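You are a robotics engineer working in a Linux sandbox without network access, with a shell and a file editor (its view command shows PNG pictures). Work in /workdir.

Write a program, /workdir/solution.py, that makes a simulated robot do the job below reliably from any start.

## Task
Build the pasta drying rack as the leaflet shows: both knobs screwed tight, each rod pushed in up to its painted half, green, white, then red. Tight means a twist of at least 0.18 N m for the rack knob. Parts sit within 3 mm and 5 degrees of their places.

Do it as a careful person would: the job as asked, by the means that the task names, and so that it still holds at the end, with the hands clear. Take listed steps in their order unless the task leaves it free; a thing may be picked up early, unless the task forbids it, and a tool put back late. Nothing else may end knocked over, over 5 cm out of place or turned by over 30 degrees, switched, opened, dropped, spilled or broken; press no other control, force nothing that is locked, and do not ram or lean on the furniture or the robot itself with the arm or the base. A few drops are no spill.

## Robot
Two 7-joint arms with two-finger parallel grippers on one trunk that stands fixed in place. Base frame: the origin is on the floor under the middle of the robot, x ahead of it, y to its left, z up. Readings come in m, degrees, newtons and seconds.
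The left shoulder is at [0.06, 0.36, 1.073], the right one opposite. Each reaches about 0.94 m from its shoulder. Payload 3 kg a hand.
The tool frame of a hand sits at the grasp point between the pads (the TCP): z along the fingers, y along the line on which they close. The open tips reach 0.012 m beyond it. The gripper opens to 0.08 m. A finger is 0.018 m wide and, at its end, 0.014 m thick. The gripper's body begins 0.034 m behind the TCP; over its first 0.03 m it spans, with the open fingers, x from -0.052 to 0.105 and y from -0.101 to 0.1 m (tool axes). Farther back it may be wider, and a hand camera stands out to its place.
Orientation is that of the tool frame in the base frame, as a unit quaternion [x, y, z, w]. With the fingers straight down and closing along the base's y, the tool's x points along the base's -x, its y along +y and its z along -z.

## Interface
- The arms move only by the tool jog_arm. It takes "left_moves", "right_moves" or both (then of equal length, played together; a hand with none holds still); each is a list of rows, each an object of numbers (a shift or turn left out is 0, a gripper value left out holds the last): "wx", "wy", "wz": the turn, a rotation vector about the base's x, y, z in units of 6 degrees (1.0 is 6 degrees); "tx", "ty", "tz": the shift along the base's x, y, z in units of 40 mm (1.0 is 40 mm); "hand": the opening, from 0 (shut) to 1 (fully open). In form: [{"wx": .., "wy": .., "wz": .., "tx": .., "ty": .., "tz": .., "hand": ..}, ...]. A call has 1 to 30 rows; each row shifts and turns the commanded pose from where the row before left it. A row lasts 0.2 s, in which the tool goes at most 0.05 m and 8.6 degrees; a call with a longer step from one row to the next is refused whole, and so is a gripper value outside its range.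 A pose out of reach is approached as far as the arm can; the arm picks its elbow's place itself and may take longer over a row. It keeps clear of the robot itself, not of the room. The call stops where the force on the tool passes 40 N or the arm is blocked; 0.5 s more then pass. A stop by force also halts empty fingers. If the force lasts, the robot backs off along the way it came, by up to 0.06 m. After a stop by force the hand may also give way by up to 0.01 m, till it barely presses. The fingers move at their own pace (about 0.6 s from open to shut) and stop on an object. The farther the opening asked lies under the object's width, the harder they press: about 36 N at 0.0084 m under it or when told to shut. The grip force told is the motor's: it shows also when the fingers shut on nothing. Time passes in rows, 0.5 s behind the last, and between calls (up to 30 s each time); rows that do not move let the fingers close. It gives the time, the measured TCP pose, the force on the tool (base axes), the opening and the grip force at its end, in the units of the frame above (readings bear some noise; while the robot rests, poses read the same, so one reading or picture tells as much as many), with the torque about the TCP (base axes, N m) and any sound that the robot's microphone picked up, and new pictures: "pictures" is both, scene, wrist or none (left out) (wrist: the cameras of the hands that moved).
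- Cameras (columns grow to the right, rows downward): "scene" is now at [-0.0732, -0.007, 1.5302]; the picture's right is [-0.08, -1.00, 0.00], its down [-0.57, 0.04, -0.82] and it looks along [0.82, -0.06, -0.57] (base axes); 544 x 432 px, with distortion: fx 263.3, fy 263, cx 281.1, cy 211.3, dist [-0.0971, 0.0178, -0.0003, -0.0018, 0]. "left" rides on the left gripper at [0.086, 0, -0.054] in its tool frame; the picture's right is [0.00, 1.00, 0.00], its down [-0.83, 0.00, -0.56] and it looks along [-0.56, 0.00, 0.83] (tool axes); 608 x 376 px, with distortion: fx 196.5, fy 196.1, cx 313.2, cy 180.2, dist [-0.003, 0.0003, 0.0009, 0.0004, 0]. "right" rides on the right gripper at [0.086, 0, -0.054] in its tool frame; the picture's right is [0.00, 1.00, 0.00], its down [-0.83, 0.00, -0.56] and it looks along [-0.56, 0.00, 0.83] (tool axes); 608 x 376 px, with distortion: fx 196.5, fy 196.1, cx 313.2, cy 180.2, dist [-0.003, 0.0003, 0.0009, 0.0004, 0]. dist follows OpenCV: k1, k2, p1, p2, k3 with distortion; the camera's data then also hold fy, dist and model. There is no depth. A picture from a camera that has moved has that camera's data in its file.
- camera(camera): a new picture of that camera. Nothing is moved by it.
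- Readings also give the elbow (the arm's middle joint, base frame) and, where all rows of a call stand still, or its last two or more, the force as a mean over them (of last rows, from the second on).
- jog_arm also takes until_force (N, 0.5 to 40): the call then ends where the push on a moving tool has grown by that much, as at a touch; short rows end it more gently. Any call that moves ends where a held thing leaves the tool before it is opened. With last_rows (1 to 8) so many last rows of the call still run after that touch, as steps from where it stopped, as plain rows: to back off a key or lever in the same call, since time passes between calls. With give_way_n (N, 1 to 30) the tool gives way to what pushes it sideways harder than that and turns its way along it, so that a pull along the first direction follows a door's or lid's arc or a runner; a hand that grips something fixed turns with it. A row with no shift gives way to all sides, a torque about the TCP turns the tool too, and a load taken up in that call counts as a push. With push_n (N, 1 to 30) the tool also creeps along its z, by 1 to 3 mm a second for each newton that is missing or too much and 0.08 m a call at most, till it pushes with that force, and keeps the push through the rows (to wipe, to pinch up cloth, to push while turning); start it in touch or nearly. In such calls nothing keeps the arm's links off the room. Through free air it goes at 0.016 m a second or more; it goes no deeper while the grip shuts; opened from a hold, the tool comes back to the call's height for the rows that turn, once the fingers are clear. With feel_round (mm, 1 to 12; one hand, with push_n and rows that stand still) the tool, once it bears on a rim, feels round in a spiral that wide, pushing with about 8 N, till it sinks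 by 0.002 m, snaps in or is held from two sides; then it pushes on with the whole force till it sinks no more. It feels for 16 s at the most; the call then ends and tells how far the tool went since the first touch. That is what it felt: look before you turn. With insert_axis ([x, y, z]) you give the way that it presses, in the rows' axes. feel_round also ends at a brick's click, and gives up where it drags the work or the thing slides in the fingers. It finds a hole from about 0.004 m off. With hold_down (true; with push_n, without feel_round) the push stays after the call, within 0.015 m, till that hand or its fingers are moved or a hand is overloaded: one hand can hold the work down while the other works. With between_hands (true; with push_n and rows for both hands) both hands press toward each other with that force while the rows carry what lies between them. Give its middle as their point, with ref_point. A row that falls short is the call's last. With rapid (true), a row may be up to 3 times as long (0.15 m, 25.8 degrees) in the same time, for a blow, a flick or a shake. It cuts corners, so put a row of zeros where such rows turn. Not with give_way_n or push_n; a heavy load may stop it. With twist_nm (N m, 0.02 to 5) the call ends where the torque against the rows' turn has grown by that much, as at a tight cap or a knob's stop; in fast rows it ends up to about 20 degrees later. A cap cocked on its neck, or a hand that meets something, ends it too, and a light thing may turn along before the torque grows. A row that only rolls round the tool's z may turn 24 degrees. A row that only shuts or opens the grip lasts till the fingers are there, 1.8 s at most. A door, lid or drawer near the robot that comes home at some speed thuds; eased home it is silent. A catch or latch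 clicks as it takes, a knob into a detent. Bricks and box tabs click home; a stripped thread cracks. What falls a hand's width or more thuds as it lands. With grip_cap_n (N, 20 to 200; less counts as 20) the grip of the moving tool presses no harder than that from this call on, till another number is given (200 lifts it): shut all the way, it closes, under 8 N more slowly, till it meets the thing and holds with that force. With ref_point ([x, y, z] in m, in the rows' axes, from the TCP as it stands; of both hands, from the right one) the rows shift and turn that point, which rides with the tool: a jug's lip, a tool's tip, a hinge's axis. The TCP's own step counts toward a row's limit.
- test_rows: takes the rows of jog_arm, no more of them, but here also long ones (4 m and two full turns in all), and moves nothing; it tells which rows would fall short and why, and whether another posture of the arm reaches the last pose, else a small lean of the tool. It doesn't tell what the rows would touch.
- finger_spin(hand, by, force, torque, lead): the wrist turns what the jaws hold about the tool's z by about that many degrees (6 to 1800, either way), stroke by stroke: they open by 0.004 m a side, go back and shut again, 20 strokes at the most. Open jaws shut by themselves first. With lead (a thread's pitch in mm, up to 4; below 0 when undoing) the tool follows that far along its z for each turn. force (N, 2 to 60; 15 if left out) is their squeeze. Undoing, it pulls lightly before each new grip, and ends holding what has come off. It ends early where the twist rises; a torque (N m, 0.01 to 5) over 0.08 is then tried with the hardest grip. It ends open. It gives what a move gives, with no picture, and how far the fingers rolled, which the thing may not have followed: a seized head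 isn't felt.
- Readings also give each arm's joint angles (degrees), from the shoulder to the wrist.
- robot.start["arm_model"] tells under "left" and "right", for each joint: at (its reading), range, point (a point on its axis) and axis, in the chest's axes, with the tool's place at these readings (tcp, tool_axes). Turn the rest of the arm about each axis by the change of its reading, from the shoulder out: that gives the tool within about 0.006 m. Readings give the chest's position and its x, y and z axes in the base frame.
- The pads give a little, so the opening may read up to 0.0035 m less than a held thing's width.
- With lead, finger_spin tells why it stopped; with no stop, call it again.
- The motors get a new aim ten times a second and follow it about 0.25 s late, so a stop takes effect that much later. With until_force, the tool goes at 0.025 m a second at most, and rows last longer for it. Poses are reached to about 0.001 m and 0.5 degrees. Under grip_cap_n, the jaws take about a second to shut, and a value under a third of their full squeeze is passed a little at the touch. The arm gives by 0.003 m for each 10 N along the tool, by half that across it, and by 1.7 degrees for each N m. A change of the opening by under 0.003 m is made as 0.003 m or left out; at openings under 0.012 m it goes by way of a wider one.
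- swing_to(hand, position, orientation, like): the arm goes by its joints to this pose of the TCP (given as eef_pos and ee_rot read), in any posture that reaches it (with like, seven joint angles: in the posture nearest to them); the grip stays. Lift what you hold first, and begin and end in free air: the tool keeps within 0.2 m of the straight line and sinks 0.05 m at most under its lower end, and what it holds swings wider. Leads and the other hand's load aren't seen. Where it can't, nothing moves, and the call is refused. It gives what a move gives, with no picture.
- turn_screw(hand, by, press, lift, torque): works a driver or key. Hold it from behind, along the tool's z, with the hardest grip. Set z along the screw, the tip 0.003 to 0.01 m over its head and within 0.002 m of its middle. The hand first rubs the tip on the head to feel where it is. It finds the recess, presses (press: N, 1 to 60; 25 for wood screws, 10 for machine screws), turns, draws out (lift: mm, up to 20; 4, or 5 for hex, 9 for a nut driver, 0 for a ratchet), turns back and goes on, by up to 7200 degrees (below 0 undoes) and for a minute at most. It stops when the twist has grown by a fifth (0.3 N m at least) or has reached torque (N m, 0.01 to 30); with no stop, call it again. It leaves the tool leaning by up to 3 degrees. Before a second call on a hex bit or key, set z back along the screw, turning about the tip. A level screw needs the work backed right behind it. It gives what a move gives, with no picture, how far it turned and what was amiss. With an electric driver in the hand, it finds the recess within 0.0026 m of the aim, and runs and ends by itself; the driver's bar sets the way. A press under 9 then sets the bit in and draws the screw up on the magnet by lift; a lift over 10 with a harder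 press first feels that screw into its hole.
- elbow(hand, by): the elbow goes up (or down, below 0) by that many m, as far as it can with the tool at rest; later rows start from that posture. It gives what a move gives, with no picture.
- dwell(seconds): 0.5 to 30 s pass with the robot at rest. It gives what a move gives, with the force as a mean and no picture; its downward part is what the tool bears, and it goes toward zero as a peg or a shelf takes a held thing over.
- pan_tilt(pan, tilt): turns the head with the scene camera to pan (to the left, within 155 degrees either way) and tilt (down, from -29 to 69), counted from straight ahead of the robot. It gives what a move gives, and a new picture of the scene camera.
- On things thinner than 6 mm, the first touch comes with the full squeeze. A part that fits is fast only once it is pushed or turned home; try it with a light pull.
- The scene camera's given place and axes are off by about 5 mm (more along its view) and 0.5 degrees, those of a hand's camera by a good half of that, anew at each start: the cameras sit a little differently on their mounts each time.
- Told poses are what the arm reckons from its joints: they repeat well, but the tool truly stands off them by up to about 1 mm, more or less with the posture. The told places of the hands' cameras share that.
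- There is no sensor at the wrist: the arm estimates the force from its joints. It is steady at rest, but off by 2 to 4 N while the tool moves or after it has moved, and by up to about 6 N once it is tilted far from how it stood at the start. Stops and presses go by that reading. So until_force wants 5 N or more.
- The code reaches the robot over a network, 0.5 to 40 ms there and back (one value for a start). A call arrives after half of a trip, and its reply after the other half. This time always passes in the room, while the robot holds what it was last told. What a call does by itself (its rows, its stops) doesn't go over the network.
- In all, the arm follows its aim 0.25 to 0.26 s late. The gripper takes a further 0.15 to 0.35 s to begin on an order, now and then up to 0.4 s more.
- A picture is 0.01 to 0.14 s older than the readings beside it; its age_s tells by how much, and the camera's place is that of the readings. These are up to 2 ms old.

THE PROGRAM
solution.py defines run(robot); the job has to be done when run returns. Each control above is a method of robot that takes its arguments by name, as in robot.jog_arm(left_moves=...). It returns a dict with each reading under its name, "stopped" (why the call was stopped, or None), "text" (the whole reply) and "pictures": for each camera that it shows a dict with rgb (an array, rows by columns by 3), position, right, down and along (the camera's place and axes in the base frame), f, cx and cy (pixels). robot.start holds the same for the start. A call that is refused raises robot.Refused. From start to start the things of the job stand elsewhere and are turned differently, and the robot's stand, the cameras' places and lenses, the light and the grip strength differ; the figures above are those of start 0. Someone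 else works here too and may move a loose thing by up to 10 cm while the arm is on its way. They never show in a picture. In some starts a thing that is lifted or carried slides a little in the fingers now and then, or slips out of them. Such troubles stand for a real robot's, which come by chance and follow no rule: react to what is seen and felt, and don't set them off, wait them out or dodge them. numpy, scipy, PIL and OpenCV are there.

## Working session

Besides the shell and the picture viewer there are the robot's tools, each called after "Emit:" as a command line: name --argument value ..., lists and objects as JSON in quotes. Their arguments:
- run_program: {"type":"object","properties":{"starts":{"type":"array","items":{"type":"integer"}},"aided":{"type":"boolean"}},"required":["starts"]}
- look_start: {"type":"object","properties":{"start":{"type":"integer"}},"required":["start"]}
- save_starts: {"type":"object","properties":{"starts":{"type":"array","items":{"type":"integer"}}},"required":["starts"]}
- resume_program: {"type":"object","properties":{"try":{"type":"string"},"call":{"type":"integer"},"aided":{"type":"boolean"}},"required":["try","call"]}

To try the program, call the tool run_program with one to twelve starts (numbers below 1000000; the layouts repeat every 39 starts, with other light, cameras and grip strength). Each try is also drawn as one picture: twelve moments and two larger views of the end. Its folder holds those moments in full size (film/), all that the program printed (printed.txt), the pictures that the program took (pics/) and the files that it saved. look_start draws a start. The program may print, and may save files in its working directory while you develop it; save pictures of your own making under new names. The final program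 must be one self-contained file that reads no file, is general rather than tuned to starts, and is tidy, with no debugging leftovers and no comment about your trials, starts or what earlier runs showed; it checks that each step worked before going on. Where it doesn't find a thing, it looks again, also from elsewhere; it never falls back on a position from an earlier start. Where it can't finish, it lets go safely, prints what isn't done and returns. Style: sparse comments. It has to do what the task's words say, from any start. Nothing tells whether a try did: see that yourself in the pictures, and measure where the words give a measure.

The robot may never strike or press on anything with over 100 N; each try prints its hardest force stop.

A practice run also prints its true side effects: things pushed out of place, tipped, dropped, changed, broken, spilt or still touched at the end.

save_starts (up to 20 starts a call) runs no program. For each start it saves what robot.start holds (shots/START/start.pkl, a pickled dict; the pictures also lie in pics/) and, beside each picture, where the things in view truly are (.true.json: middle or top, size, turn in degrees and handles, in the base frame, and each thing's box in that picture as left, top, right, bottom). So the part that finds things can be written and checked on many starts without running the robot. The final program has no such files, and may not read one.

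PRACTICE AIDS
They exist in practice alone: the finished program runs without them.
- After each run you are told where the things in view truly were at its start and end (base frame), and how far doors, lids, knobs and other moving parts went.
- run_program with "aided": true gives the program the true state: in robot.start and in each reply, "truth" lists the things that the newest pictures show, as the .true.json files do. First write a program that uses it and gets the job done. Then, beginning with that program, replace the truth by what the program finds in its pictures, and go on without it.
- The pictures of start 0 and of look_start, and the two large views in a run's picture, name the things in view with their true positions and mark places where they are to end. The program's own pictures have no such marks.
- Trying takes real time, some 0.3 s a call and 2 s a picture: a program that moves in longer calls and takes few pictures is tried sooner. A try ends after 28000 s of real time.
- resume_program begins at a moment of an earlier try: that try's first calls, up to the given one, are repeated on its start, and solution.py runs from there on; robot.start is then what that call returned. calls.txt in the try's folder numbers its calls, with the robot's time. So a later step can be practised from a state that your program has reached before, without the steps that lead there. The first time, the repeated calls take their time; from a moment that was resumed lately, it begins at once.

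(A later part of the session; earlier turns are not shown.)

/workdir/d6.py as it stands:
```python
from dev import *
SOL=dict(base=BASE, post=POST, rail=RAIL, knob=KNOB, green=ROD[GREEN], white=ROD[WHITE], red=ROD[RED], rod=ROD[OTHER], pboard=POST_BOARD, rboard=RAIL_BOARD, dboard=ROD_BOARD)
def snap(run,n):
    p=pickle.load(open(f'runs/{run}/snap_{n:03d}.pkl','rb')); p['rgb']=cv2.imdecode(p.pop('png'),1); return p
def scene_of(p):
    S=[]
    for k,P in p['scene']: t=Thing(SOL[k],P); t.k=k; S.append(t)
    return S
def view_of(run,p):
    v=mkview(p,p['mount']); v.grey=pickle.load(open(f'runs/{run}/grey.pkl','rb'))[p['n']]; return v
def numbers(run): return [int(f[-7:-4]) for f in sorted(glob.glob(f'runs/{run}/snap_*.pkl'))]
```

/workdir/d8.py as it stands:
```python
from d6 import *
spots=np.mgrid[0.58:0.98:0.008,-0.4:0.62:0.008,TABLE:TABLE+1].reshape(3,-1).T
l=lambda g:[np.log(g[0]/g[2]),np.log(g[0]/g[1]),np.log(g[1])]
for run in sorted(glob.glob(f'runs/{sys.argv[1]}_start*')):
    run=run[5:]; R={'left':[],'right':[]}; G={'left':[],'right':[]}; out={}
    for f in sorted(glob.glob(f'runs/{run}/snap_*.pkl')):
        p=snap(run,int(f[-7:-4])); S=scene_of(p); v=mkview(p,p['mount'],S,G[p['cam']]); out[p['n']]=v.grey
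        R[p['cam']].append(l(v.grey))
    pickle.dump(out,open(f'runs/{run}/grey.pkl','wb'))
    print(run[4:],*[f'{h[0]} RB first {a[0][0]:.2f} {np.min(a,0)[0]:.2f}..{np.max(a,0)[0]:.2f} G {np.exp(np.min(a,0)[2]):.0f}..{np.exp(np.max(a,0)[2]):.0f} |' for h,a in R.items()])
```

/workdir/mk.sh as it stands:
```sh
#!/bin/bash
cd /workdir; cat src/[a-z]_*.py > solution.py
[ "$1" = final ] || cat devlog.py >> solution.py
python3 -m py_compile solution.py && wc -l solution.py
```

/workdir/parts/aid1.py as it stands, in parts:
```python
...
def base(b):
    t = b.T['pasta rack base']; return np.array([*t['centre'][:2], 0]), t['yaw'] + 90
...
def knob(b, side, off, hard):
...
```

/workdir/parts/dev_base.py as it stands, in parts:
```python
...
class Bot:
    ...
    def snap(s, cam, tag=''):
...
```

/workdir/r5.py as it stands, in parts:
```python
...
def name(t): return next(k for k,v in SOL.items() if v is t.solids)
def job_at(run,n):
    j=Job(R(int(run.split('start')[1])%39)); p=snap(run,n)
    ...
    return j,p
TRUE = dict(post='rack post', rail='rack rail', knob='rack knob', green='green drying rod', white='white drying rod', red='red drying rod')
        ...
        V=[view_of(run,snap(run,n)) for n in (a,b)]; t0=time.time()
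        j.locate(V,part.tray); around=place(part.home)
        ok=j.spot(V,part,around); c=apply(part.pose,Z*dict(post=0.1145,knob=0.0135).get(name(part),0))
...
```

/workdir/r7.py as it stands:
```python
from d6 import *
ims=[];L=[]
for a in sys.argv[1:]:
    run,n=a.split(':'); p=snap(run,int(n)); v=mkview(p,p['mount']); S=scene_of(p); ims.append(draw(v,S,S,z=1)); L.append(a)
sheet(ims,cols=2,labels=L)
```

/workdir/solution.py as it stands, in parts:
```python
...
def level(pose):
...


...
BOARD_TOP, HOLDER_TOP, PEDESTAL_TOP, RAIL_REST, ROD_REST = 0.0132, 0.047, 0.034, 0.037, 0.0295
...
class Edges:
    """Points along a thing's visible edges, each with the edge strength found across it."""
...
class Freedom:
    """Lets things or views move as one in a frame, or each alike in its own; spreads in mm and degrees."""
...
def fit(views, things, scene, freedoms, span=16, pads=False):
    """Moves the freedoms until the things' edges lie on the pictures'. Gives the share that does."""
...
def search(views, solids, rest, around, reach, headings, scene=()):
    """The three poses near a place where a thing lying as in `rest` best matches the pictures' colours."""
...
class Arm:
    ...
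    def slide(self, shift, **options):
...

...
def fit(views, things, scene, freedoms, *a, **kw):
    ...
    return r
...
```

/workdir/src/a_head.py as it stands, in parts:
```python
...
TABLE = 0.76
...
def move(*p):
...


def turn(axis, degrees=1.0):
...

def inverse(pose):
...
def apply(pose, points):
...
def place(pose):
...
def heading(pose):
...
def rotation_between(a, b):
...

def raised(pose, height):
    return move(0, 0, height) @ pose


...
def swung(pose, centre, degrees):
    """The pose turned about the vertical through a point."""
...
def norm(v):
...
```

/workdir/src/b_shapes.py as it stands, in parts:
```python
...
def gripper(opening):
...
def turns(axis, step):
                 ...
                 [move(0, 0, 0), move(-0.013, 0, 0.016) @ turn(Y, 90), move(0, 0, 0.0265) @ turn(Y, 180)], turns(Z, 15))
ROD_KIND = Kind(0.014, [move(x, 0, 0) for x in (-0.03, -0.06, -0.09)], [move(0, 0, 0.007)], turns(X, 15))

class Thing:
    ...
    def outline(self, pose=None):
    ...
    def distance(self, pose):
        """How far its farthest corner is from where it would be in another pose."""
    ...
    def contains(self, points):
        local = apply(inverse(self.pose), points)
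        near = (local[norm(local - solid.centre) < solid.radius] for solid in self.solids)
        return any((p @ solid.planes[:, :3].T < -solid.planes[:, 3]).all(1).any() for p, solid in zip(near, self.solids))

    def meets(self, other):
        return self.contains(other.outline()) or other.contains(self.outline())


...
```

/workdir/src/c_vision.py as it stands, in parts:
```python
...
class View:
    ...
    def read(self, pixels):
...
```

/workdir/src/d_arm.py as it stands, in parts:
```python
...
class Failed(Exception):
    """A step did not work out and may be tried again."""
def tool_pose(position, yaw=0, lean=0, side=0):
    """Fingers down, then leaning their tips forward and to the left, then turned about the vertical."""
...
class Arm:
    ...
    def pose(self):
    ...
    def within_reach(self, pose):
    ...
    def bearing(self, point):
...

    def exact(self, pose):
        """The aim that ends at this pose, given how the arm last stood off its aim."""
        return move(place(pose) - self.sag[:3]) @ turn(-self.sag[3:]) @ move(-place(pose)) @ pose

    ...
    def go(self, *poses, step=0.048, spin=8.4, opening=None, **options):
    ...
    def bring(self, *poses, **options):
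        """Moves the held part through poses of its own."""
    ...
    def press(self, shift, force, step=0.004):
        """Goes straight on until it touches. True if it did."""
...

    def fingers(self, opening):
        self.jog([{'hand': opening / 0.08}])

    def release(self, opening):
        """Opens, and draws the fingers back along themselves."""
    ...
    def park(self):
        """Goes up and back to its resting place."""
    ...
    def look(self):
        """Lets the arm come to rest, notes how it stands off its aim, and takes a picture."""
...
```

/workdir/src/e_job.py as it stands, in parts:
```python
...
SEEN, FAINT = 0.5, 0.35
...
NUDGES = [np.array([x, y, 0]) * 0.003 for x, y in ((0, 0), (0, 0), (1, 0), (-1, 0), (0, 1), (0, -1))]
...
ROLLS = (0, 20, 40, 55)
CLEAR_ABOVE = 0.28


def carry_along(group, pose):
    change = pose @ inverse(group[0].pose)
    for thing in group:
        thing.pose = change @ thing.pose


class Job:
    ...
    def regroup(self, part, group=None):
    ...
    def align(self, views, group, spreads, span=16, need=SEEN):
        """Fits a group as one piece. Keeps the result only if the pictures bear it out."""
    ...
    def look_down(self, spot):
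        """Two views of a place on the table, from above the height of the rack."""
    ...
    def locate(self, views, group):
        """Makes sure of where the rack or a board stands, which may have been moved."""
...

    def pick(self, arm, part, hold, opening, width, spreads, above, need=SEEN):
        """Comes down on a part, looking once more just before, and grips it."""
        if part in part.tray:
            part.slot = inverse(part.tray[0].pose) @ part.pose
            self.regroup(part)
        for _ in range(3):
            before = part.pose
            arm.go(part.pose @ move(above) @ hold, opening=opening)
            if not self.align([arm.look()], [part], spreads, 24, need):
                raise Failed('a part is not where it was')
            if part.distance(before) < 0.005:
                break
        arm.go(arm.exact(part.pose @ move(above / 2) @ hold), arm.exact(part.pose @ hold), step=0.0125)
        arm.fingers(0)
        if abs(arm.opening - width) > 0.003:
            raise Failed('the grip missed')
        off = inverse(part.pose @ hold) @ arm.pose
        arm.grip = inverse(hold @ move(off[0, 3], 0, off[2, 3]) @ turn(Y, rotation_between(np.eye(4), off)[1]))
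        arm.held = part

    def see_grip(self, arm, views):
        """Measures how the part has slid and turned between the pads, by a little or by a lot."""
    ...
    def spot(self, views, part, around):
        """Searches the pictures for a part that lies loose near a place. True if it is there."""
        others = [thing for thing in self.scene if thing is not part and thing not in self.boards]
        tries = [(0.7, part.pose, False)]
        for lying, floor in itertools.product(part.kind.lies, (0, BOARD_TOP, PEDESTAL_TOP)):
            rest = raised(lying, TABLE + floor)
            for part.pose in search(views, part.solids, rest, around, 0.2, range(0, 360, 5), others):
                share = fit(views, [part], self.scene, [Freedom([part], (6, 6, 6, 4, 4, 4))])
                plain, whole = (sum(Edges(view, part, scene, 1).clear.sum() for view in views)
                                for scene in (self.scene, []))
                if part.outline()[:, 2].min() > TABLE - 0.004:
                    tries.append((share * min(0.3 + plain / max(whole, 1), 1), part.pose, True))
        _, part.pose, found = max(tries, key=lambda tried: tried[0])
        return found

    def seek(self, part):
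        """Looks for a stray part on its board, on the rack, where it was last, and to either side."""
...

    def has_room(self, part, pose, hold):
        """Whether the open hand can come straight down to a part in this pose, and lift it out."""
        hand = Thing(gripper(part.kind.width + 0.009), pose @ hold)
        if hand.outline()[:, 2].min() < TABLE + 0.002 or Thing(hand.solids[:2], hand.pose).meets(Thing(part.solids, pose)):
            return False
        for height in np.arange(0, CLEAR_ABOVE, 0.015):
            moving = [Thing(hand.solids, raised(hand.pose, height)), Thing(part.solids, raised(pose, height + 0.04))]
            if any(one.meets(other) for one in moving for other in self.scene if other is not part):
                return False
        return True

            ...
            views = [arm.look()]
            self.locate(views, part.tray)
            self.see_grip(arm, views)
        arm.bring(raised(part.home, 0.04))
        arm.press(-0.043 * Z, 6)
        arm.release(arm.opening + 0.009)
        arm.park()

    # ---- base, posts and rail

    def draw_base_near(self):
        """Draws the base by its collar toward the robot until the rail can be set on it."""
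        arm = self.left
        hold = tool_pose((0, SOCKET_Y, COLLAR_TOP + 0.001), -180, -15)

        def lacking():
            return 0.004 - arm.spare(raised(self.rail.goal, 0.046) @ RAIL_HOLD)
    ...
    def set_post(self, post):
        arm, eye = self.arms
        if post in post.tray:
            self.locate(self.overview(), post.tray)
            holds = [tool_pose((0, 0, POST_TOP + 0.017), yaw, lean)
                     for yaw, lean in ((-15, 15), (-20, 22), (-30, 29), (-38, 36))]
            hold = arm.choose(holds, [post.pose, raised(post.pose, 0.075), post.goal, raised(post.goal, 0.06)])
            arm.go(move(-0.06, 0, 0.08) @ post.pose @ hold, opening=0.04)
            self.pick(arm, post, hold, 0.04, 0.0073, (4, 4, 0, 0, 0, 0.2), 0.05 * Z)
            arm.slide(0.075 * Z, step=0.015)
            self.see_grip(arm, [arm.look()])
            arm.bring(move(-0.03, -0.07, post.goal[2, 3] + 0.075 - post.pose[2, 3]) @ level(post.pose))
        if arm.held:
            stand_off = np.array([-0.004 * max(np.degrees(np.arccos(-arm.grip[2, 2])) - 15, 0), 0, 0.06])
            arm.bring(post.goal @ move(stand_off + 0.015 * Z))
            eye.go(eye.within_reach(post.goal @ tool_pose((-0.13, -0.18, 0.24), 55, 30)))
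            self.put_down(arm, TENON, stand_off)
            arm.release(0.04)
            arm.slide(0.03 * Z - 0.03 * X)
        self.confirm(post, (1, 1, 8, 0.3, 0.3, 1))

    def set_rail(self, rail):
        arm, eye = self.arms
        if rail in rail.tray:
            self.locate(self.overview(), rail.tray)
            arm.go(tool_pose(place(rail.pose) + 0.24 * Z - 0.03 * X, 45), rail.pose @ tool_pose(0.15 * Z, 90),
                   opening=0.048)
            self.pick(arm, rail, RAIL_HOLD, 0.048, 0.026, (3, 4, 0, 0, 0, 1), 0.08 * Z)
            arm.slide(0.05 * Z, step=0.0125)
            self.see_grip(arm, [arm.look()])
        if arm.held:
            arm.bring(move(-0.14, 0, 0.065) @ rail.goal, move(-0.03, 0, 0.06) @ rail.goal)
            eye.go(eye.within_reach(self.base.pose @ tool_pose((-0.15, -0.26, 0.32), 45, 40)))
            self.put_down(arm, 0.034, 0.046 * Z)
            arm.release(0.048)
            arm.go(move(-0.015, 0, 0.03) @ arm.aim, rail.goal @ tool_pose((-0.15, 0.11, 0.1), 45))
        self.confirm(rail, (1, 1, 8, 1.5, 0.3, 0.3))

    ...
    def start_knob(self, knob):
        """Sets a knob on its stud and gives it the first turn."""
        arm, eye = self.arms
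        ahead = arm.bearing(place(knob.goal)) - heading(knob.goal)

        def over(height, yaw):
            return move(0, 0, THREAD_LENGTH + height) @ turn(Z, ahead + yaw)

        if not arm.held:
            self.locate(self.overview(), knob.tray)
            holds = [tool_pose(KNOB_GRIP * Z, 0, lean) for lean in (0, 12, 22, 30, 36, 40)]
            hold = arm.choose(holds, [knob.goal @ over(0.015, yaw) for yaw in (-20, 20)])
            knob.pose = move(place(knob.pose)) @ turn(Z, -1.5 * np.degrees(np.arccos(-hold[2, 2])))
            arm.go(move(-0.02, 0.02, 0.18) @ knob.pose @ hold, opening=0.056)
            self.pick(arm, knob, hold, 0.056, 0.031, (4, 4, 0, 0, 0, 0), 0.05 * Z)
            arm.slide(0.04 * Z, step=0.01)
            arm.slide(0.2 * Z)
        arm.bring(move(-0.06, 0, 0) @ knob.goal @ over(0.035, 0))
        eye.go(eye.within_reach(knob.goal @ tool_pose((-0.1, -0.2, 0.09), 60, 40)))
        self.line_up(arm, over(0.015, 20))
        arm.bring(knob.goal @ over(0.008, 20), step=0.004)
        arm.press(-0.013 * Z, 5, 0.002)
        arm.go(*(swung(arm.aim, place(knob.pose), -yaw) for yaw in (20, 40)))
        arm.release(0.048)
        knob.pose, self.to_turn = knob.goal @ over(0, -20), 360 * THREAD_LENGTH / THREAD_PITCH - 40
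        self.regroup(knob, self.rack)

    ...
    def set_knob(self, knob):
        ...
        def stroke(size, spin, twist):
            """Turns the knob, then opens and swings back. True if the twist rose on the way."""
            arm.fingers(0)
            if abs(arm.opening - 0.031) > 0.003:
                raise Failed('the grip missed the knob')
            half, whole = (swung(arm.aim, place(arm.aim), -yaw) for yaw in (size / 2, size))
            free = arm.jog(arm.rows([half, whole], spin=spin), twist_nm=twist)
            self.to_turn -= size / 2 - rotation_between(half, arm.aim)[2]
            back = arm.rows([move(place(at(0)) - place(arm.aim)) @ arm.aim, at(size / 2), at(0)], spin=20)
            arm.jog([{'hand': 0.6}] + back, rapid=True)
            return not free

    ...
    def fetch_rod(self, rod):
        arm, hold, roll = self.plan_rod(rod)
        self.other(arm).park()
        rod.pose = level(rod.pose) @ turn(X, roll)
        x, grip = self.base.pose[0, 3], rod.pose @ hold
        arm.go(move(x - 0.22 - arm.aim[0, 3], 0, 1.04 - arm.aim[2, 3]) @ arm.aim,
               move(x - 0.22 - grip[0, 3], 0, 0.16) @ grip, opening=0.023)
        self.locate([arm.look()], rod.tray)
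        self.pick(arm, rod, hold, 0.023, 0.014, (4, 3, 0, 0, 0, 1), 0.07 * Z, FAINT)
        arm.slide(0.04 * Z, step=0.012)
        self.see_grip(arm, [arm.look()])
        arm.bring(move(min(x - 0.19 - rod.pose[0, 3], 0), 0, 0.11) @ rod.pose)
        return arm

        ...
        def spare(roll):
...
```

```bash
cd /workdir; cat > ed.py <<'EOF'
def sub(path, a, b):
    path='/workdir/src/'+path; s=open(path).read(); assert s.count(a)==1,(path,a,s.count(a)); open(path,'w').write(s.replace(a,b))
def between(path, a, b, new):
    path='/workdir/src/'+path; s=open(path).read(); i=s.index(a); j=s.index(b,i) if b else len(s); open(path,'w').write(s[:i]+new+s[j:])
EOF
python3 - <<'EOF'
from ed import *
between('e_job.py','    def has_room(self','    # ---- base, posts and rail','''    def has_room(self, part, hold, way):
        """Whether the open hand and the part in it touch nothing else along these poses of the tool."""
        solids = gripper(part.kind.width + PLAY)
        if Thing(solids[:2], hold).meets(Thing(part.solids, np.eye(4))):
            return False
        for tool in (tool for start, end in zip(way, way[1:]) for tool in between(start, end)):
            hand, load = Thing(solids, tool), Thing(part.solids, raised(tool @ inverse(hold), 0.005))
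            if hand.outline()[:, 2].min() < TABLE + 0.002 or any(
                    hand.meets(other) or other not in self.boards and load.meets(other)
                    for other in self.scene if other is not part):
                return False
        return True

    def plan_retrieval(self, part):
        """The arm, its yaw, the part's pose and the hold that serve best where it lies and at its slot."""
        plans, kind = [], part.kind
        for twin, grip, lean, back in itertools.product(kind.twins, kind.grips, range(-60, 61, 10), (0, 0.003, 0.006)):
            hold = grip @ tool_pose((0, 0, 0), 0, lean) @ move(-back * Z)
            there, home = part.pose @ twin @ hold, part.home @ hold
            if abs(there[2, 1]) > 0.15 or there[2, 2] > -0.5:
                continue
            way = [there, aloft(there), aloft(home), home]
            for arm in self.arms:
                yaw = arm.yaw_for(there)
                if yaw is not None and arm.spare(*way) > 0.008:
                    cost = (max(there[2, 2], home[2, 2]) + abs(there[2, 1]) + abs(yaw) / 1000 + 20 * back
                            + abs(grip[0, 3]))
                    plans.append((cost, way, arm, yaw, part.pose @ twin, hold))
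        for _, way, *plan in sorted(plans, key=lambda plan: plan[0]):
            if self.has_room(part, plan[-1], way):
                return plan
        raise Failed('a part lies where it cannot be taken')

    def retrieve(self, part):
        """Finds a stray part and puts it back in its slot."""
        self.seek(part)
        if part in part.tray + self.rack:
            return
        arm, yaw, part.pose, hold = self.plan_retrieval(part)
        self.other(arm).park()
        above, width = aloft(part.pose @ hold), part.kind.width
        halfway = arm.within_reach(swung(above, place(above), -yaw / 2))
        arm.go(halfway, above, opening=width + PLAY)
        arm.feel(raised(part.pose @ hold, 0.05))
        self.pick(arm, part, hold, width + PLAY, (2, 2, 2, 1, 1, 1), 0.05 * part.pose[2, :3])
        arm.feel(above)
        arm.go(halfway)
        self.lay_back(arm)
        self.seek(part)
        if part not in part.tray:
            raise Failed('a part did not stay in its slot')

    def lay_back(self, arm):
        """Sets the held part down in its slot."""
        part = arm.held
        self.other(arm).park()
        arm.go(arm.within_reach(aloft(part.home @ inverse(arm.grip))))
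        arm.feel(raised(part.home, 0.055) @ inverse(arm.grip))
        with contextlib.suppress(Failed):
            views = [arm.look()]
            self.locate(views, part.tray)
            self.see_grip(arm, views)
        arm.bring(raised(part.home, 0.04), step=0.01)
        arm.press(-0.043 * Z, 6)
        arm.release(arm.opening + PLAY)
        arm.park()

''')
sub('e_job.py',"CLEAR_ABOVE = 0.28\n","PLAY = 0.009\n")
sub('e_job.py','''def carry_along(group, pose):''','''def aloft(tool):
    """The tool's pose straight above, clear of the rack's top."""
    return raised(tool, TABLE + 0.31 - tool[2, 3])


def carry_along(group, pose):''')
sub('e_job.py',"def pick(self, arm, part, hold, opening, width, spreads, above, need=SEEN):","def pick(self, arm, part, hold, opening, spreads, above, need=SEEN):")
sub('e_job.py',"abs(arm.opening - width) > 0.003","abs(arm.opening - part.kind.width) > 0.003")
sub('e_job.py',"hold, 0.04, 0.0073, (4","hold, 0.04, (4")
sub('e_job.py',"RAIL_HOLD, 0.048, 0.026, (3","RAIL_HOLD, 0.048, (3")
sub('e_job.py',"hold, 0.056, 0.031, (4","hold, 0.056, (4")
sub('e_job.py',"hold, 0.023, 0.014, (4","hold, 0.023, (4")
sub('e_job.py',"abs(arm.opening - 0.031) > 0.003","abs(arm.opening - knob.kind.width) > 0.003")
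sub('b_shapes.py',"[move(x, 0, 0) for x in (-0.03, -0.06, -0.09)], [move(0, 0, 0.007)], turns(X, 15))","[move(x * X) for x in np.linspace(-0.105, 0.105, 8)], [move(0, 0, 0.007)], turns(X, 15))")
sub('a_head.py','''def raised(pose''','''def between(a, b):
    """Poses close together along the straight way from one to another."""
    shift, rotation = place(b) - place(a), rotation_between(a, b)
    shares = np.linspace(0, 1, int(max(norm(shift) / 0.015, norm(rotation) / 5)) + 2)
    return [move(place(a) + share * shift) @ turn(rotation, share) @ move(-place(a)) @ a for share in shares]


def raised(pose''')
sub('d_arm.py','''    def exact(self''','''    def yaw_for(self, pose):
        """The turn about the vertical that takes the tool to this pose, if the wrist allows one."""
        yaw = heading(pose @ turn(Z, 90)) - 90
        return next((y for y in (yaw, yaw + 360) if -190 < self.side * (y - self.bearing(place(pose))) < 100), None)

    def exact(self''')
sub('d_arm.py','''    def fingers(self''','''    def feel(self, pose):
        """Goes slowly where there may be something in the way."""
        if not self.go(pose, step=0.01, until_force=12):
            raise Failed(f'the {self.name} hand met something')

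    def fingers(self''')
sub('b_shapes.py','''        near = (local[norm(local - solid.centre) < solid.radius] for solid in self.solids)
        return any((p @ solid.planes[:, :3].T < -solid.planes[:, 3]).all(1).any() for p, solid in zip(near, self.solids))

    def meets(self, other):
        return self.contains(other.outline()) or other.contains(self.outline())
''','''        return any((local[norm(local - s.centre) < s.radius] @ s.planes[:, :3].T < -s.planes[:, 3]).all(1).any()
                   for s in self.solids)

    def meets(self, other):
        return self.contains(other.outline()) or other.contains(self.outline())
''')
EOF
./mk.sh;  awk 'length>120{print FILENAME": "FNR}' src/*.py; export OMP_NUM_THREADS=1; python3 d8.py 019 > /dev/null; python3 r5.py 019_start{0,7,2,3,9,5,6,16,8,1,10,23}
```

```text
1367 solution.py
019_start0 42 post True err [1. 1. 2.] tilt 90 90 4.6s Traceback (most recent call last):
  File "/workdir/r5.py", line 25, in <module>
    try: arm,pose,hold,yaw=j.plan_retrieval(part); print('plan',arm.name,place(hold).round(3),'lean',round(np.degrees(np.arccos(-hold[2,2]))),'yaw',round(yaw),'%.1fs'%(time.time()-t0))
                                                                                                                                                    ~~~~~^^^^^
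TypeError: type numpy.ndarray doesn't define __round__ method
```

```bash
cd /workdir; sed -i 's/arm,pose,hold,yaw=j.plan/arm,yaw,pose,hold=j.plan/' r5.py; export OMP_NUM_THREADS=1; python3 r5.py 019_start{0,7,2,3,9,5,6,16,8,1,10,23}
```

```text
019_start0 42 post True err [1. 1. 2.] tilt 90 90 3.8s plan left [-0.    0.    0.21] lean 50 yaw -180 1.0s
019_start7 42 post True err [-0. -0. -0.] tilt 0 0 3.6s NO PLAN 1.6s
019_start2 42 post False err [ -0.   0. 102.] tilt 0 0 3.7s 
019_start2 49 post True err [-0.  0.  1.] tilt 0 0 3.3s plan left [0.   0.   0.21] lean 0 yaw -1 0.4s
019_start3 42 knob True err [-2.  1. -2.] tilt 0 5 4.3s plan left [-0.    0.    0.02] lean 0 yaw -9 0.9s
019_start9 42 knob True err [-0. -1. -1.] tilt 0 2 4.1s plan left [0.   0.   0.01] lean 0 yaw -5 0.9s
019_start5 42 knob True err [ 1.  4. -1.] tilt 86 88 4.5s NO PLAN 0.1s
019_start6 42 rail False err [  8.  -7. 142.] tilt 0 0 2.8s 
019_start6 48 rail True err [ 2. -1.  1.] tilt 0 9 2.5s NO PLAN 0.0s
019_start16 42 rail True err [-0. -1.  2.] tilt 0 0 2.8s plan left [0.   0.02 0.01] lean 0 yaw -90 1.2s
019_start8 41 green True err [-0.  1.  1.] tilt 87 93 3.1s plan right [-0.11  0.    0.01] lean 20 yaw 5 2.1s
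019_start1 42 white True err [ 0. -1. -1.] tilt 87 94 3.1s plan right [-0.1  0.   0. ] lean 0 yaw 0 4.4s
019_start10 42 red True err [-0. -1. -1.] tilt 102 78 3.1s plan right [0.01 0.   0.  ] lean 10 yaw -1 1.2s
019_start23 41 white True err [-0. -0. -1.] tilt 90 90 3.0s plan right [-0.07  0.    0.01] lean 0 yaw -6 1.5s
```

```bash
cd /workdir; sed -i 's/abs(there\[2, 1\]) > 0.15/abs(there[2, 1]) > 0.2/' src/e_job.py; cat > plan3.txt <<'EOF'
{0:('post',0,(0.01,0,0.075)),2:('post',0,(-0.03,-0.16,0.1)),7:('post',0,(-0.05,-0.07,0.075)),
 3:('knob',0,(-0.07,0,0.05)),9:('knob',1,(-0.02,0.01,0.04)),
 8:('rod',0,(0,0,0.15))}
EOF
python3 mkdrop.py plan3.txt; python3 -m py_compile solution.py
```

```text
1367 solution.py
```

Emit:
run_program --starts '[0,2,7,3,9,8]' --aided true

```text
start 0: the program ran to its end; ended at 198 s after 124 calls; force stops 0; side effects: none; picture: runs/020_start0/film.png
truly, at the start (base frame, m): rack post middle [0.739, 0.298, 0.89], turned -90.0 degrees; rack post middle [0.811, 0.298, 0.89], turned -90.0 degrees; rack rail middle [0.682, 0.033, 0.797], turned -90.0 degrees; green drying rod middle [0.715, -0.21, 0.79], turned -91.0 degrees; green drying rod middle [0.712, -0.352, 0.79], turned -91.0 degrees; white drying rod middle [0.715, -0.174, 0.79], turned -91.0 degrees; white drying rod middle [0.714, -0.282, 0.79], turned -91.0 degrees; white drying rod middle [0.712, -0.39, 0.79], turned -91.0 degrees; red drying rod middle [0.714, -0.246, 0.79], turned -91.0 degrees; red drying rod middle [0.713, -0.318, 0.79], turned -91.0 degrees; rack knob middle [0.66, 0.378, 0.807], turned -90.0 degrees; rack knob middle [0.66, 0.298, 0.807], turned -90.0 degrees; rail board middle [0.682, 0.033, 0.771], turned -90.0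 degrees; pasta rack base middle [0.82, 0.033, 0.779], turned -90.0 degrees; post board middle [0.735, 0.353, 0.783], turned -90.0 degrees; rod board middle [0.714, -0.281, 0.774], turned -91.0 degrees
truly, at the end (base frame, m): rack post middle [0.524, 0.334, 0.772], turned 180.0 degrees; rack post middle [0.811, 0.298, 0.89], turned -90.0 degrees; rack rail middle [0.682, 0.033, 0.797], turned -90.0 degrees; green drying rod middle [0.715, -0.21, 0.79], turned -91.0 degrees; green drying rod middle [0.712, -0.352, 0.79], turned -91.0 degrees; white drying rod middle [0.715, -0.174, 0.79], turned -91.0 degrees; white drying rod middle [0.714, -0.282, 0.79], turned -91.0 degrees; white drying rod middle [0.712, -0.39, 0.79], turned -91.0 degrees; red drying rod middle [0.714, -0.246, 0.79], turned -91.0 degrees; red drying rod middle [0.713, -0.318, 0.79], turned -91.0 degrees; rack knob middle [0.66, 0.378, 0.807], turned -90.0 degrees; rack knob middle [0.66, 0.298, 0.807], turned -90.0 degrees
Trouble: let go on purpose
Trouble: a part lies where it cannot be taken
Trouble: a part lies where it cannot be taken
Trouble: a part lies where it cannot be taken
Trouble: a part lies where it cannot be taken
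post (0.01, 0, 0.075) gave up False

start 2: the program ran to its end; ended at 301 s after 171 calls; force stops 0; side effects: none; picture: runs/020_start2/film.png
truly, at the start (base frame, m): rack post middle [0.739, 0.498, 0.89], turned -90.0 degrees; rack post middle [0.811, 0.498, 0.89], turned -90.0 degrees; rack rail middle [0.682, 0.233, 0.797], turned -90.0 degrees; green drying rod middle [0.735, -0.016, 0.79], turned -90.0 degrees; green drying rod middle [0.735, -0.158, 0.79], turned -90.0 degrees; white drying rod middle [0.735, 0.02, 0.79], turned -90.0 degrees; white drying rod middle [0.735, -0.088, 0.79], turned -90.0 degrees; white drying rod middle [0.735, -0.196, 0.79], turned -90.0 degrees; red drying rod middle [0.735, -0.052, 0.79], turned -90.0 degrees; red drying rod middle [0.735, -0.124, 0.79], turned -90.0 degrees; rack knob middle [0.66, 0.578, 0.807], turned -90.0 degrees; rack knob middle [0.66, 0.498, 0.807], turned -90.0 degrees; rod board middle [0.735, -0.087, 0.774], turned -90.0 degrees; rail board middle [0.682, 0.233, 0.771], turned -90.0 degrees
truly, at the end (base frame, m): rack post middle [0.71, 0.339, 0.888], turned -90.0 degrees; rack post middle [0.811, 0.498, 0.89], turned -90.0 degrees; rack rail middle [0.682, 0.233, 0.797], turned -90.0 degrees; green drying rod middle [0.735, -0.016, 0.79], turned -90.0 degrees; green drying rod middle [0.735, -0.158, 0.79], turned -90.0 degrees; white drying rod middle [0.735, 0.02, 0.79], turned -90.0 degrees; white drying rod middle [0.735, -0.088, 0.79], turned -90.0 degrees; white drying rod middle [0.735, -0.196, 0.79], turned -90.0 degrees; red drying rod middle [0.735, -0.052, 0.79], turned -90.0 degrees; red drying rod middle [0.735, -0.124, 0.79], turned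 -90.0 degrees; rack knob middle [0.66, 0.578, 0.807], turned -90.0 degrees; rack knob middle [0.66, 0.498, 0.807], turned -90.0 degrees; rod board middle [0.735, -0.087, 0.774], turned -90.0 degrees; post board middle [0.735, 0.553, 0.783], turned -90.0 degrees
Trouble: let go on purpose
Trouble: a part is lost
Trouble: a part is lost
Trouble: a part lies where it cannot be taken
Trouble: a part is lost
post (-0.03, -0.16, 0.1) gave up False

start 7: the program ran to its end; ended at 147 s after 104 calls; force stops 0; side effects: none; picture: runs/020_start7/film.png
truly, at the start (base frame, m): rack post middle [0.789, 0.298, 0.89], turned -90.0 degrees; rack post middle [0.861, 0.298, 0.89], turned -90.0 degrees; rack rail middle [0.732, 0.033, 0.797], turned -90.0 degrees; green drying rod middle [0.808, -0.21, 0.79], turned -89.0 degrees; green drying rod middle [0.809, -0.352, 0.79], turned -89.0 degrees; white drying rod middle [0.807, -0.174, 0.79], turned -89.0 degrees; white drying rod middle [0.808, -0.282, 0.79], turned -89.0 degrees; white drying rod middle [0.81, -0.39, 0.79], turned -89.0 degrees; red drying rod middle [0.808, -0.246, 0.79], turned -89.0 degrees; red drying rod middle [0.809, -0.318, 0.79], turned -89.0 degrees; rack knob middle [0.71, 0.378, 0.807], turned -90.0 degrees; rack knob middle [0.71, 0.298, 0.807], turned -90.0 degrees; post board middle [0.785, 0.353, 0.783], turned -90.0 degrees; rod board middle [0.808, -0.281, 0.774], turned -89.0 degrees; rail board middle [0.732, 0.033, 0.771], turned -90.0 degrees
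truly, at the end (base frame, m): rack post middle [0.639, 0.335, 0.781], turned 180.0 degrees; rack post middle [0.861, 0.298, 0.89], turned -90.0 degrees; rack rail middle [0.732, 0.033, 0.797], turned -90.0 degrees; green drying rod middle [0.808, -0.21, 0.79], turned -89.0 degrees; green drying rod middle [0.809, -0.352, 0.79], turned -89.0 degrees; white drying rod middle [0.807, -0.174, 0.79], turned -89.0 degrees; white drying rod middle [0.808, -0.282, 0.79], turned -89.0 degrees; white drying rod middle [0.81, -0.39, 0.79], turned -89.0 degrees; red drying rod middle [0.808, -0.246, 0.79], turned -89.0 degrees; red drying rod middle [0.809, -0.318, 0.79], turned -89.0 degrees; rack knob middle [0.71, 0.378, 0.807], turned -90.0 degrees; rack knob middle [0.71, 0.298, 0.807], turned -90.0 degrees; post board middle [0.785, 0.353, 0.783], turned -90.0 degrees; rail board middle [0.732, 0.033, 0.771], turned -90.0 degrees; pasta rack base middle [0.87, 0.033, 0.779], turned -90.0 degrees
Trouble: let go on purpose
Trouble: a part did not stay in its slot
Trouble: a part lies where it cannot be taken
Trouble: a part lies where it cannot be taken
Trouble: a part lies where it cannot be taken
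post (-0.05, -0.07, 0.075) gave up False

start 3: the program ran to its end; ended at 166 s after 97 calls; force stops 0; side effects: rack knob0 is still touched; picture: runs/020_start3/film.png
truly, at the start (base frame, m): rack post middle [0.739, 0.398, 0.89], turned -90.0 degrees; rack post middle [0.811, 0.398, 0.89], turned -90.0 degrees; rack rail middle [0.682, 0.133, 0.797], turned -90.0 degrees; green drying rod middle [0.731, -0.107, 0.79], turned -90.0 degrees; green drying rod middle [0.731, -0.249, 0.79], turned -90.0 degrees; white drying rod middle [0.731, -0.071, 0.79], turned -90.0 degrees; white drying rod middle [0.731, -0.179, 0.79], turned -90.0 degrees; white drying rod middle [0.731, -0.287, 0.79], turned -90.0 degrees; red drying rod middle [0.731, -0.143, 0.79], turned -90.0 degrees; red drying rod middle [0.731, -0.215, 0.79], turned -90.0 degrees; rack knob middle [0.66, 0.478, 0.807], turned -90.0 degrees; rack knob middle [0.66, 0.398, 0.807], turned -90.0 degrees; rod board middle [0.731, -0.178, 0.774], turned -90.0 degrees; rail board middle [0.682, 0.133, 0.771], turned -90.0 degrees; post board middle [0.735, 0.453, 0.783], turned -90.0 degrees
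truly, at the end (base frame, m): rack post middle [0.739, 0.398, 0.89], turned -90.0 degrees; rack post middle [0.811, 0.398, 0.89], turned -90.0 degrees; rack rail middle [0.682, 0.133, 0.797], turned -90.0 degrees; green drying rod middle [0.731, -0.107, 0.79], turned -90.0 degrees; green drying rod middle [0.731, -0.249, 0.79], turned -90.0 degrees; white drying rod middle [0.731, -0.071, 0.79], turned -90.0 degrees; white drying rod middle [0.731, -0.179, 0.79], turned -90.0 degrees; white drying rod middle [0.731, -0.287, 0.79], turned -90.0 degrees; red drying rod middle [0.731, -0.143, 0.79], turned -90.0 degrees; red drying rod middle [0.731, -0.215, 0.79], turned -90.0 degrees; rack knob middle [0.661, 0.477, 0.848], turned -114.0 degrees; rack knob middle [0.66, 0.398, 0.807], turned -90.0 degrees; post board middle [0.735, 0.453, 0.783], turned -90.0 degrees; rail board middle [0.682, 0.133, 0.771], turned -90.0 degrees; pasta rack base middle [0.82, 0.133, 0.779], turned -90.0 degrees
Trouble: let go on purpose
Trouble: a part is not where it was
knob (-0.07, 0, 0.05) recovered

start 9: the program ran to its end; ended at 130 s after 80 calls; force stops 0; side effects: rack knob1 is still touched; picture: runs/020_start9/film.png
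truly, at the start (base frame, m): rack post middle [0.78, 0.345, 0.89], turned -89.0 degrees; rack post middle [0.852, 0.346, 0.89], turned -89.0 degrees; rack rail middle [0.732, 0.083, 0.797], turned -90.0 degrees; green drying rod middle [0.769, -0.158, 0.79], turned -88.0 degrees; green drying rod middle [0.773, -0.3, 0.79], turned -88.0 degrees; white drying rod middle [0.768, -0.122, 0.79], turned -88.0 degrees; white drying rod middle [0.771, -0.23, 0.79], turned -88.0 degrees; white drying rod middle [0.774, -0.338, 0.79], turned -88.0 degrees; red drying rod middle [0.77, -0.194, 0.79], turned -88.0 degrees; red drying rod middle [0.772, -0.266, 0.79], turned -88.0 degrees; rack knob middle [0.699, 0.423, 0.807], turned -89.0 degrees; rack knob middle [0.701, 0.343, 0.807], turned -89.0 degrees; rail board middle [0.732, 0.083, 0.771], turned -90.0 degrees; rod board middle [0.771, -0.229, 0.774], turned -88.0 degrees; post board middle [0.774, 0.399, 0.783], turned -89.0 degrees; pasta rack base middle [0.87, 0.083, 0.779], turned -90.0 degrees
truly, at the end (base frame, m): rack post middle [0.78, 0.345, 0.89], turned -89.0 degrees; rack post middle [0.852, 0.346, 0.89], turned -89.0 degrees; rack rail middle [0.732, 0.083, 0.797], turned -90.0 degrees; green drying rod middle [0.769, -0.158, 0.79], turned -88.0 degrees; green drying rod middle [0.773, -0.3, 0.79], turned -88.0 degrees; white drying rod middle [0.768, -0.122, 0.79], turned -88.0 degrees; white drying rod middle [0.771, -0.23, 0.79], turned -88.0 degrees; white drying rod middle [0.774, -0.338, 0.79], turned -88.0 degrees; red drying rod middle [0.77, -0.194, 0.79], turned -88.0 degrees; red drying rod middle [0.772, -0.266, 0.79], turned -88.0 degrees; rack knob middle [0.699, 0.423, 0.807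], turned -89.0 degrees; rack knob middle [0.702, 0.344, 0.847], turned -111.0 degrees; post board middle [0.774, 0.399, 0.783], turned -89.0 degrees; rail board middle [0.732, 0.083, 0.771], turned -90.0 degrees; pasta rack base middle [0.87, 0.083, 0.779], turned -90.0 degrees
Trouble: let go on purpose
knob (-0.02, 0.01, 0.04) recovered

start 8: the program ran to its end; ended at 134 s after 78 calls; force stops 0; side effects: rack rod0 is still touched; picture: runs/020_start8/film.png
truly, at the start (base frame, m): rack post middle [0.739, 0.298, 0.89], turned -90.0 degrees; rack post middle [0.811, 0.298, 0.89], turned -90.0 degrees; rack rail middle [0.682, 0.033, 0.797], turned -90.0 degrees; green drying rod middle [0.735, -0.216, 0.79], turned -90.0 degrees; green drying rod middle [0.735, -0.358, 0.79], turned -90.0 degrees; white drying rod middle [0.735, -0.18, 0.79], turned -90.0 degrees; white drying rod middle [0.735, -0.288, 0.79], turned -90.0 degrees; white drying rod middle [0.735, -0.396, 0.79], turned -90.0 degrees; red drying rod middle [0.735, -0.252, 0.79], turned -90.0 degrees; red drying rod middle [0.735, -0.324, 0.79], turned -90.0 degrees; rack knob middle [0.66, 0.378, 0.807], turned -90.0 degrees; rack knob middle [0.66, 0.298, 0.807], turned -90.0 degrees; rail board middle [0.682, 0.033, 0.771], turned -90.0 degrees; rod board middle [0.735, -0.287, 0.774], turned -90.0 degrees; post board middle [0.735, 0.353, 0.783], turned -90.0 degrees; pasta rack base middle [0.82, 0.033, 0.779], turned -90.0 degrees
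truly, at the end (base frame, m): rack post middle [0.739, 0.298, 0.89], turned -90.0 degrees; rack post middle [0.811, 0.298, 0.89], turned -90.0 degrees; rack rail middle [0.682, 0.033, 0.797], turned -90.0 degrees; green drying rod middle [0.738, -0.217, 0.831], turned -90.0 degrees; green drying rod middle [0.735, -0.358, 0.79], turned -90.0 degrees; white drying rod middle [0.735, -0.18, 0.79], turned -90.0 degrees; white drying rod middle [0.735, -0.289, 0.79], turned -90.0 degrees; white drying rod middle [0.735, -0.397, 0.79], turned -90.0 degrees; red drying rod middle [0.735, -0.253, 0.79], turned -90.0 degrees; red drying rod middle [0.735, -0.325, 0.79], turned -90.0 degrees; rack knob middle [0.66, 0.378, 0.807], turned -90.0 degrees; rack knob middle [0.66, 0.298, 0.807], turned -90.0 degrees; rod board middle [0.735, -0.288, 0.774], turned -90.0 degrees; rail board middle [0.682, 0.033, 0.771], turned -90.0 degrees; pasta rack base middle [0.82, 0.033, 0.779], turned -90.0 degrees; post board middle [0.735, 0.353, 0.783], turned -90.0 degrees
Trouble: let go on purpose
rod (0, 0, 0.15) recovered
```

```bash
cd /workdir; for s in 7 0; do grep -v "look left\|look right" runs/020_start$s/log.txt | awk '/lay_back/{f=1} f{print} /look_down/{if(f)exit}' | sed -E 's/ q \[.*\] / /' | cut -c1-125 | head -12; done; grep -n "post d" runs/020_start2/log.txt | sort -k4 -r | head -4;  grep -B3 "not where" runs/020_start3/log.txt | cut -c1-120
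```

```text
55 t78 l retrieve/lay_back [789.4 298.5 1071.5] e [0.8 0.2 1.5] [-0.1 0.2 0.2] F [2 -1 -1] Tz 0.17 o7.7 
56 t80 l retrieve/lay_back [789.8 298.4 1042.3] e [1.2 0.1 0.4] [-0.0 0.2 0.2] F [1 -2 -1] Tz 0.28 o7.7 
      fit 0.2s 0.99 pboard d0.8 err[-0.7 -0.1] 0.1
      fit 0.0s 0.79 post d3.1 err[-0.6 0.6 1.2] 0.5
      fit 0.0s 0.79 post d4.9 err[-2.6 0.4 0.6] 0.5
      fit 0.0s 0.91 post d3.7 err[0.8 0.6 2.9] 0.4
      fit 0.0s 0.97 post d7.1 err[-5.2 0.3 -0.2] 0.5
59 t82 l retrieve/lay_back [783.5 297.0 1030.9] e [0.7 -0.5 1.3] [-0.2 0.3 0.2] F [-0 -1 -2] Tz 0.14 o7.7 
60 t84 l retrieve/lay_back [783.9 297.4 1020.2] e [1.1 -0.1 33.6] [-0.2 0.3 0.2] F [0 -2 1] Tz 0.34 o7.7 stopped in row 5 (le
61 t85 l retrieve/lay_back [780.4 297.2 1059.7] e [1.0 -0.2 -0.4] [-0.2 0.3 0.2] F [0 -1 -2] Tz 0.13 o16.6 
62 t88 l retrieve/lay_back [481.2 499.3 1100.4] e [1.2 -0.7 0.4] [-0.2 -0.3 0.1] F [1 2 0] Tz -0.07 o16.6 
63 t90 l seek/look_down [708.4 354.7 1079.9] e [1.9 -0.5 -0.1] [0.1 0.2 0.2] F [1 0 -0] Tz 0.13 o16.6 
29:      fit 0.1s 0.96 post d0.2 err[-0.5 0.2 0.5] 0.1
91:      fit 0.1s 0.93 post d9.0 err[-27.6 -193.8 -85.1] 17.2
97:      fit 0.1s 0.92 post d17.6 err[0.3 -0.1 0.1] -1.7
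397:      fit 0.1s 0.92 post d12.3 err[-27.3 -191.0 -87.9] -8.0
48 t78 l retrieve/pick [587.7 477.2 823.0] e [0.3 -0.1 -0.7] [-0.1 0.1 -0.1] F [0 1 3] Tz 0.11 o40.0 q [-8 22 -4 132 6 2
50 look left retrieve/pick
      fit 0.0s 0.00 knob d0.6 err[25.5 -45.3 0.3]
FAILED a part is not where it was
```

```bash
cd /workdir; python3 - <<'EOF'
from ed import *
sub('e_job.py','''                if part.outline()[:, 2].min() > TABLE - 0.004:
''','''                points = part.outline()
                if points[:, 2].min() > TABLE - 0.004 and not any(t.contains([points.mean(0)]) for t in others):
''')
sub('e_job.py','''        arm.bring(raised(part.home, 0.04), step=0.01)
        arm.press(-0.043 * Z, 6)
''','''        for nudge in NUDGES[1:] + [2 * nudge for nudge in NUDGES[2:]]:
            arm.bring(raised(part.pose, 0.005), move(nudge) @ raised(part.home, 0.04), step=0.01)
            arm.press(-0.043 * Z, 6)
            if part.pose[2, 3] - part.home[2, 3] < 0.02:
                break
''')
EOF
cat > r8.py <<'EOF'
from r5 import *
run=sys.argv[1]
S=[n for n in numbers(run) if 'look_down' in snap(run,n)['tag']]
for a,b in list(zip(S[::2],S[1::2]))[:5]:
    j,p=job_at(run,S[0]); part=max([t for t in j.scene if isinstance(t,Part)],key=lambda t:t.distance(t.home)); j.regroup(part)
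    V=[view_of(run,snap(run,n)) for n in (a,b)]; around=(place(V[0].tool)+place(V[1].tool))/2+0.08*X
    ok=j.spot(V,part,around); c=apply(part.pose,Z*dict(post=0.1145,knob=0.0135).get(name(part),0))
    T=min([t for t in snap(run,b)['truth'] if t['name']==TRUE[name(part)]],key=lambda t:norm(c-t['centre']))
    print(run,a,around.round(2),ok,'err',((c-T['centre'])*1000).round(0))
EOF
export OMP_NUM_THREADS=1; python3 d8.py 020 >/dev/null; python3 r8.py 020_start2; python3 r7.py 020_start2:49 020_start2:52 020_start3:50 020_start0:42
```

```text
020_start2 42 [0.74 0.5  1.08] False err [ -1.  -0. 103.]
020_start2 49 [0.76 0.05 1.08] False err [ -1.  -0. 103.]
020_start2 56 [0.71 0.34 1.08] False err [ -1.  -0. 103.]
020_start2 62 [0.76 0.55 1.08] False err [ -1.  -0. 103.]
020_start2 69 [ 0.76 -0.09  1.08] False err [ -1.  -0. 103.]
```

View /workdir/v/m.png

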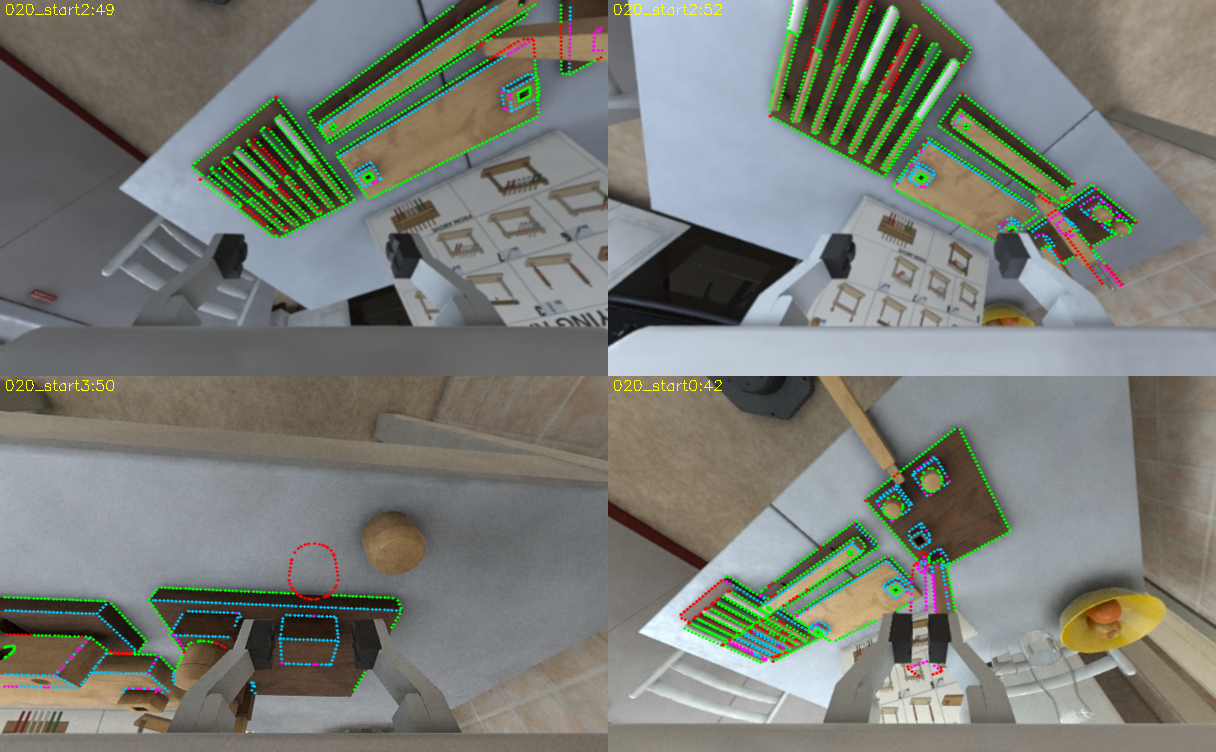

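```bash
cd /workdir; python3 - <<'EOF'
from ed import *
between('e_job.py','    def spot(self','    def has_room(self','''    def spot(self, views, part, around):
        """Searches the pictures for a part that lies loose under or near a pose. True if it is there."""
        others = [thing for thing in self.scene if thing is not part and thing not in self.boards]
        tries = [(0.7, part.pose, False)]
        for lying, floor in itertools.product(part.kind.lies, (0, BOARD_TOP, PEDESTAL_TOP)):
            rest = raised(lying, TABLE + floor)
            under = raised(level(around), -around[2, 3]) @ rest
            for part.pose in (under, *search(views, part.solids, rest, place(around), 0.2, range(0, 360, 5), others)):
                share = fit(views, [part], self.scene, [Freedom([part], (6, 6, 6, 4, 4, 4))])
                plain, whole = (sum(Edges(view, part, scene, 1).clear.sum() for view in views)
                                for scene in (self.scene, []))
                points = part.outline()
                if points[:, 2].min() > TABLE - 0.004 and not any(t.contains([points.mean(0)]) for t in others):
                    tries.append((share * min(0.3 + plain / max(whole, 1), 1), part.pose, True))
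        _, part.pose, found = max(tries, key=lambda tried: tried[0])
        return found

    def seek(self, part):
        """Looks for a stray part on its board, on the rack, where it was last, and to either side."""
        spots = [(part.home, part.tray), (part.goal, self.rack), (part.pose, None)]
        for pose, group in spots + [(self.base.pose @ move(-0.06, y, 0), None) for y in (0.32, -0.32)]:
            views = self.look_down(place(pose))
            if group:
                self.locate(views, group)
                part.pose = pose = part.goal if group is self.rack else part.home
                if self.align(views, [part], (4, 4, 3, 1, 1, 1), 12, 0.7) and part.distance(pose) < 0.009:
                    return self.regroup(part, group)
            if self.spot(views, part, pose):
                return
        raise Failed('a part is lost')

''')
EOF
sed -i 's/ok=j.spot(V,part,around)/ok=j.spot(V,part,part.pose if a==56 else move(around))/' r8.py; sed -i 's/around=place(part.home)/around=part.home/' r5.py; export OMP_NUM_THREADS=1; python3 r8.py 020_start2 | sed -n 3p; python3 r5.py 019_start{3,9,8,10,16}
cat > hook1.py <<'EOF'

# dev only: leaves some rods short, and lets one go, to practise the push and the recovery
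_enter=Job.enter_rod; _bring=Arm.bring; _pick=Job.pick; DROPPED=[]
def scenario(job): return int(round(job.robot.start['left_eef_pos'][1]*1e4))%4
def enter_rod(self,arm):
    hole=self.rods.index(arm.held); short={0:.006,3:.016,6:.004}.get(hole,0)*(scenario(self)==0)+{2:.03,5:.005}.get(hole,0)*(scenario(self)==1)
    if short: print('short',hole,short)
    def bring(a,*poses,**k):
        if k.get('step') in (0.015,0.004): poses=[p@move(-short*X) for p in poses]
        return _bring(a,*poses,**k)
    Arm.bring=bring
    try: _enter(self,arm)
    finally: Arm.bring=_bring
Job.enter_rod=enter_rod
def pick(self,arm,p,*a,**k):
    _pick(self,arm,p,*a,**k)
    if scenario(self)==2 and p in (self.rods[1],self.rods[5]) and p not in DROPPED:
        DROPPED.append(p); arm.slide((0.05 if p is self.rods[1] else 0.14)*Z,step=0.015)
        arm.held=None; arm.fingers(0.026); raise Failed('let go on purpose')
Job.pick=pick
EOF
./mk.sh; cat hook1.py >> solution.py; python3 -m py_compile solution.py; python3 mock.py 0 28 | head -3; mkdir -p old/src_v4b; cp src/*.py old/src_v4b
```

```text
020_start2 56 [0.71 0.34 1.08] True err [ 0. -0.  0.]
019_start3 42 knob True err [-2.  1. -2.] tilt 0 5 5.0s plan left [-0.    0.    0.02] lean 0 yaw -9 0.9s
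019_start9 42 knob True err [-0. -1. -1.] tilt 0 2 4.7s plan left [0.   0.   0.01] lean 0 yaw -5 0.8s
019_start8 41 green True err [-0.  1.  1.] tilt 87 93 3.4s plan right [-0.11  0.    0.01] lean 20 yaw 5 2.1s
019_start10 42 red True err [-0. -1. -1.] tilt 102 78 3.2s plan right [0.01 0.   0.  ] lean 10 yaw -1 1.2s
019_start16 42 rail True err [-0. -1.  2.] tilt 0 0 2.9s plan left [0.   0.02 0.01] lean 0 yaw -90 1.2s
1372 solution.py
The rack is built.
0: 906s 374c 103p; The rack is built.
28: 985s 422c 105p; 
```

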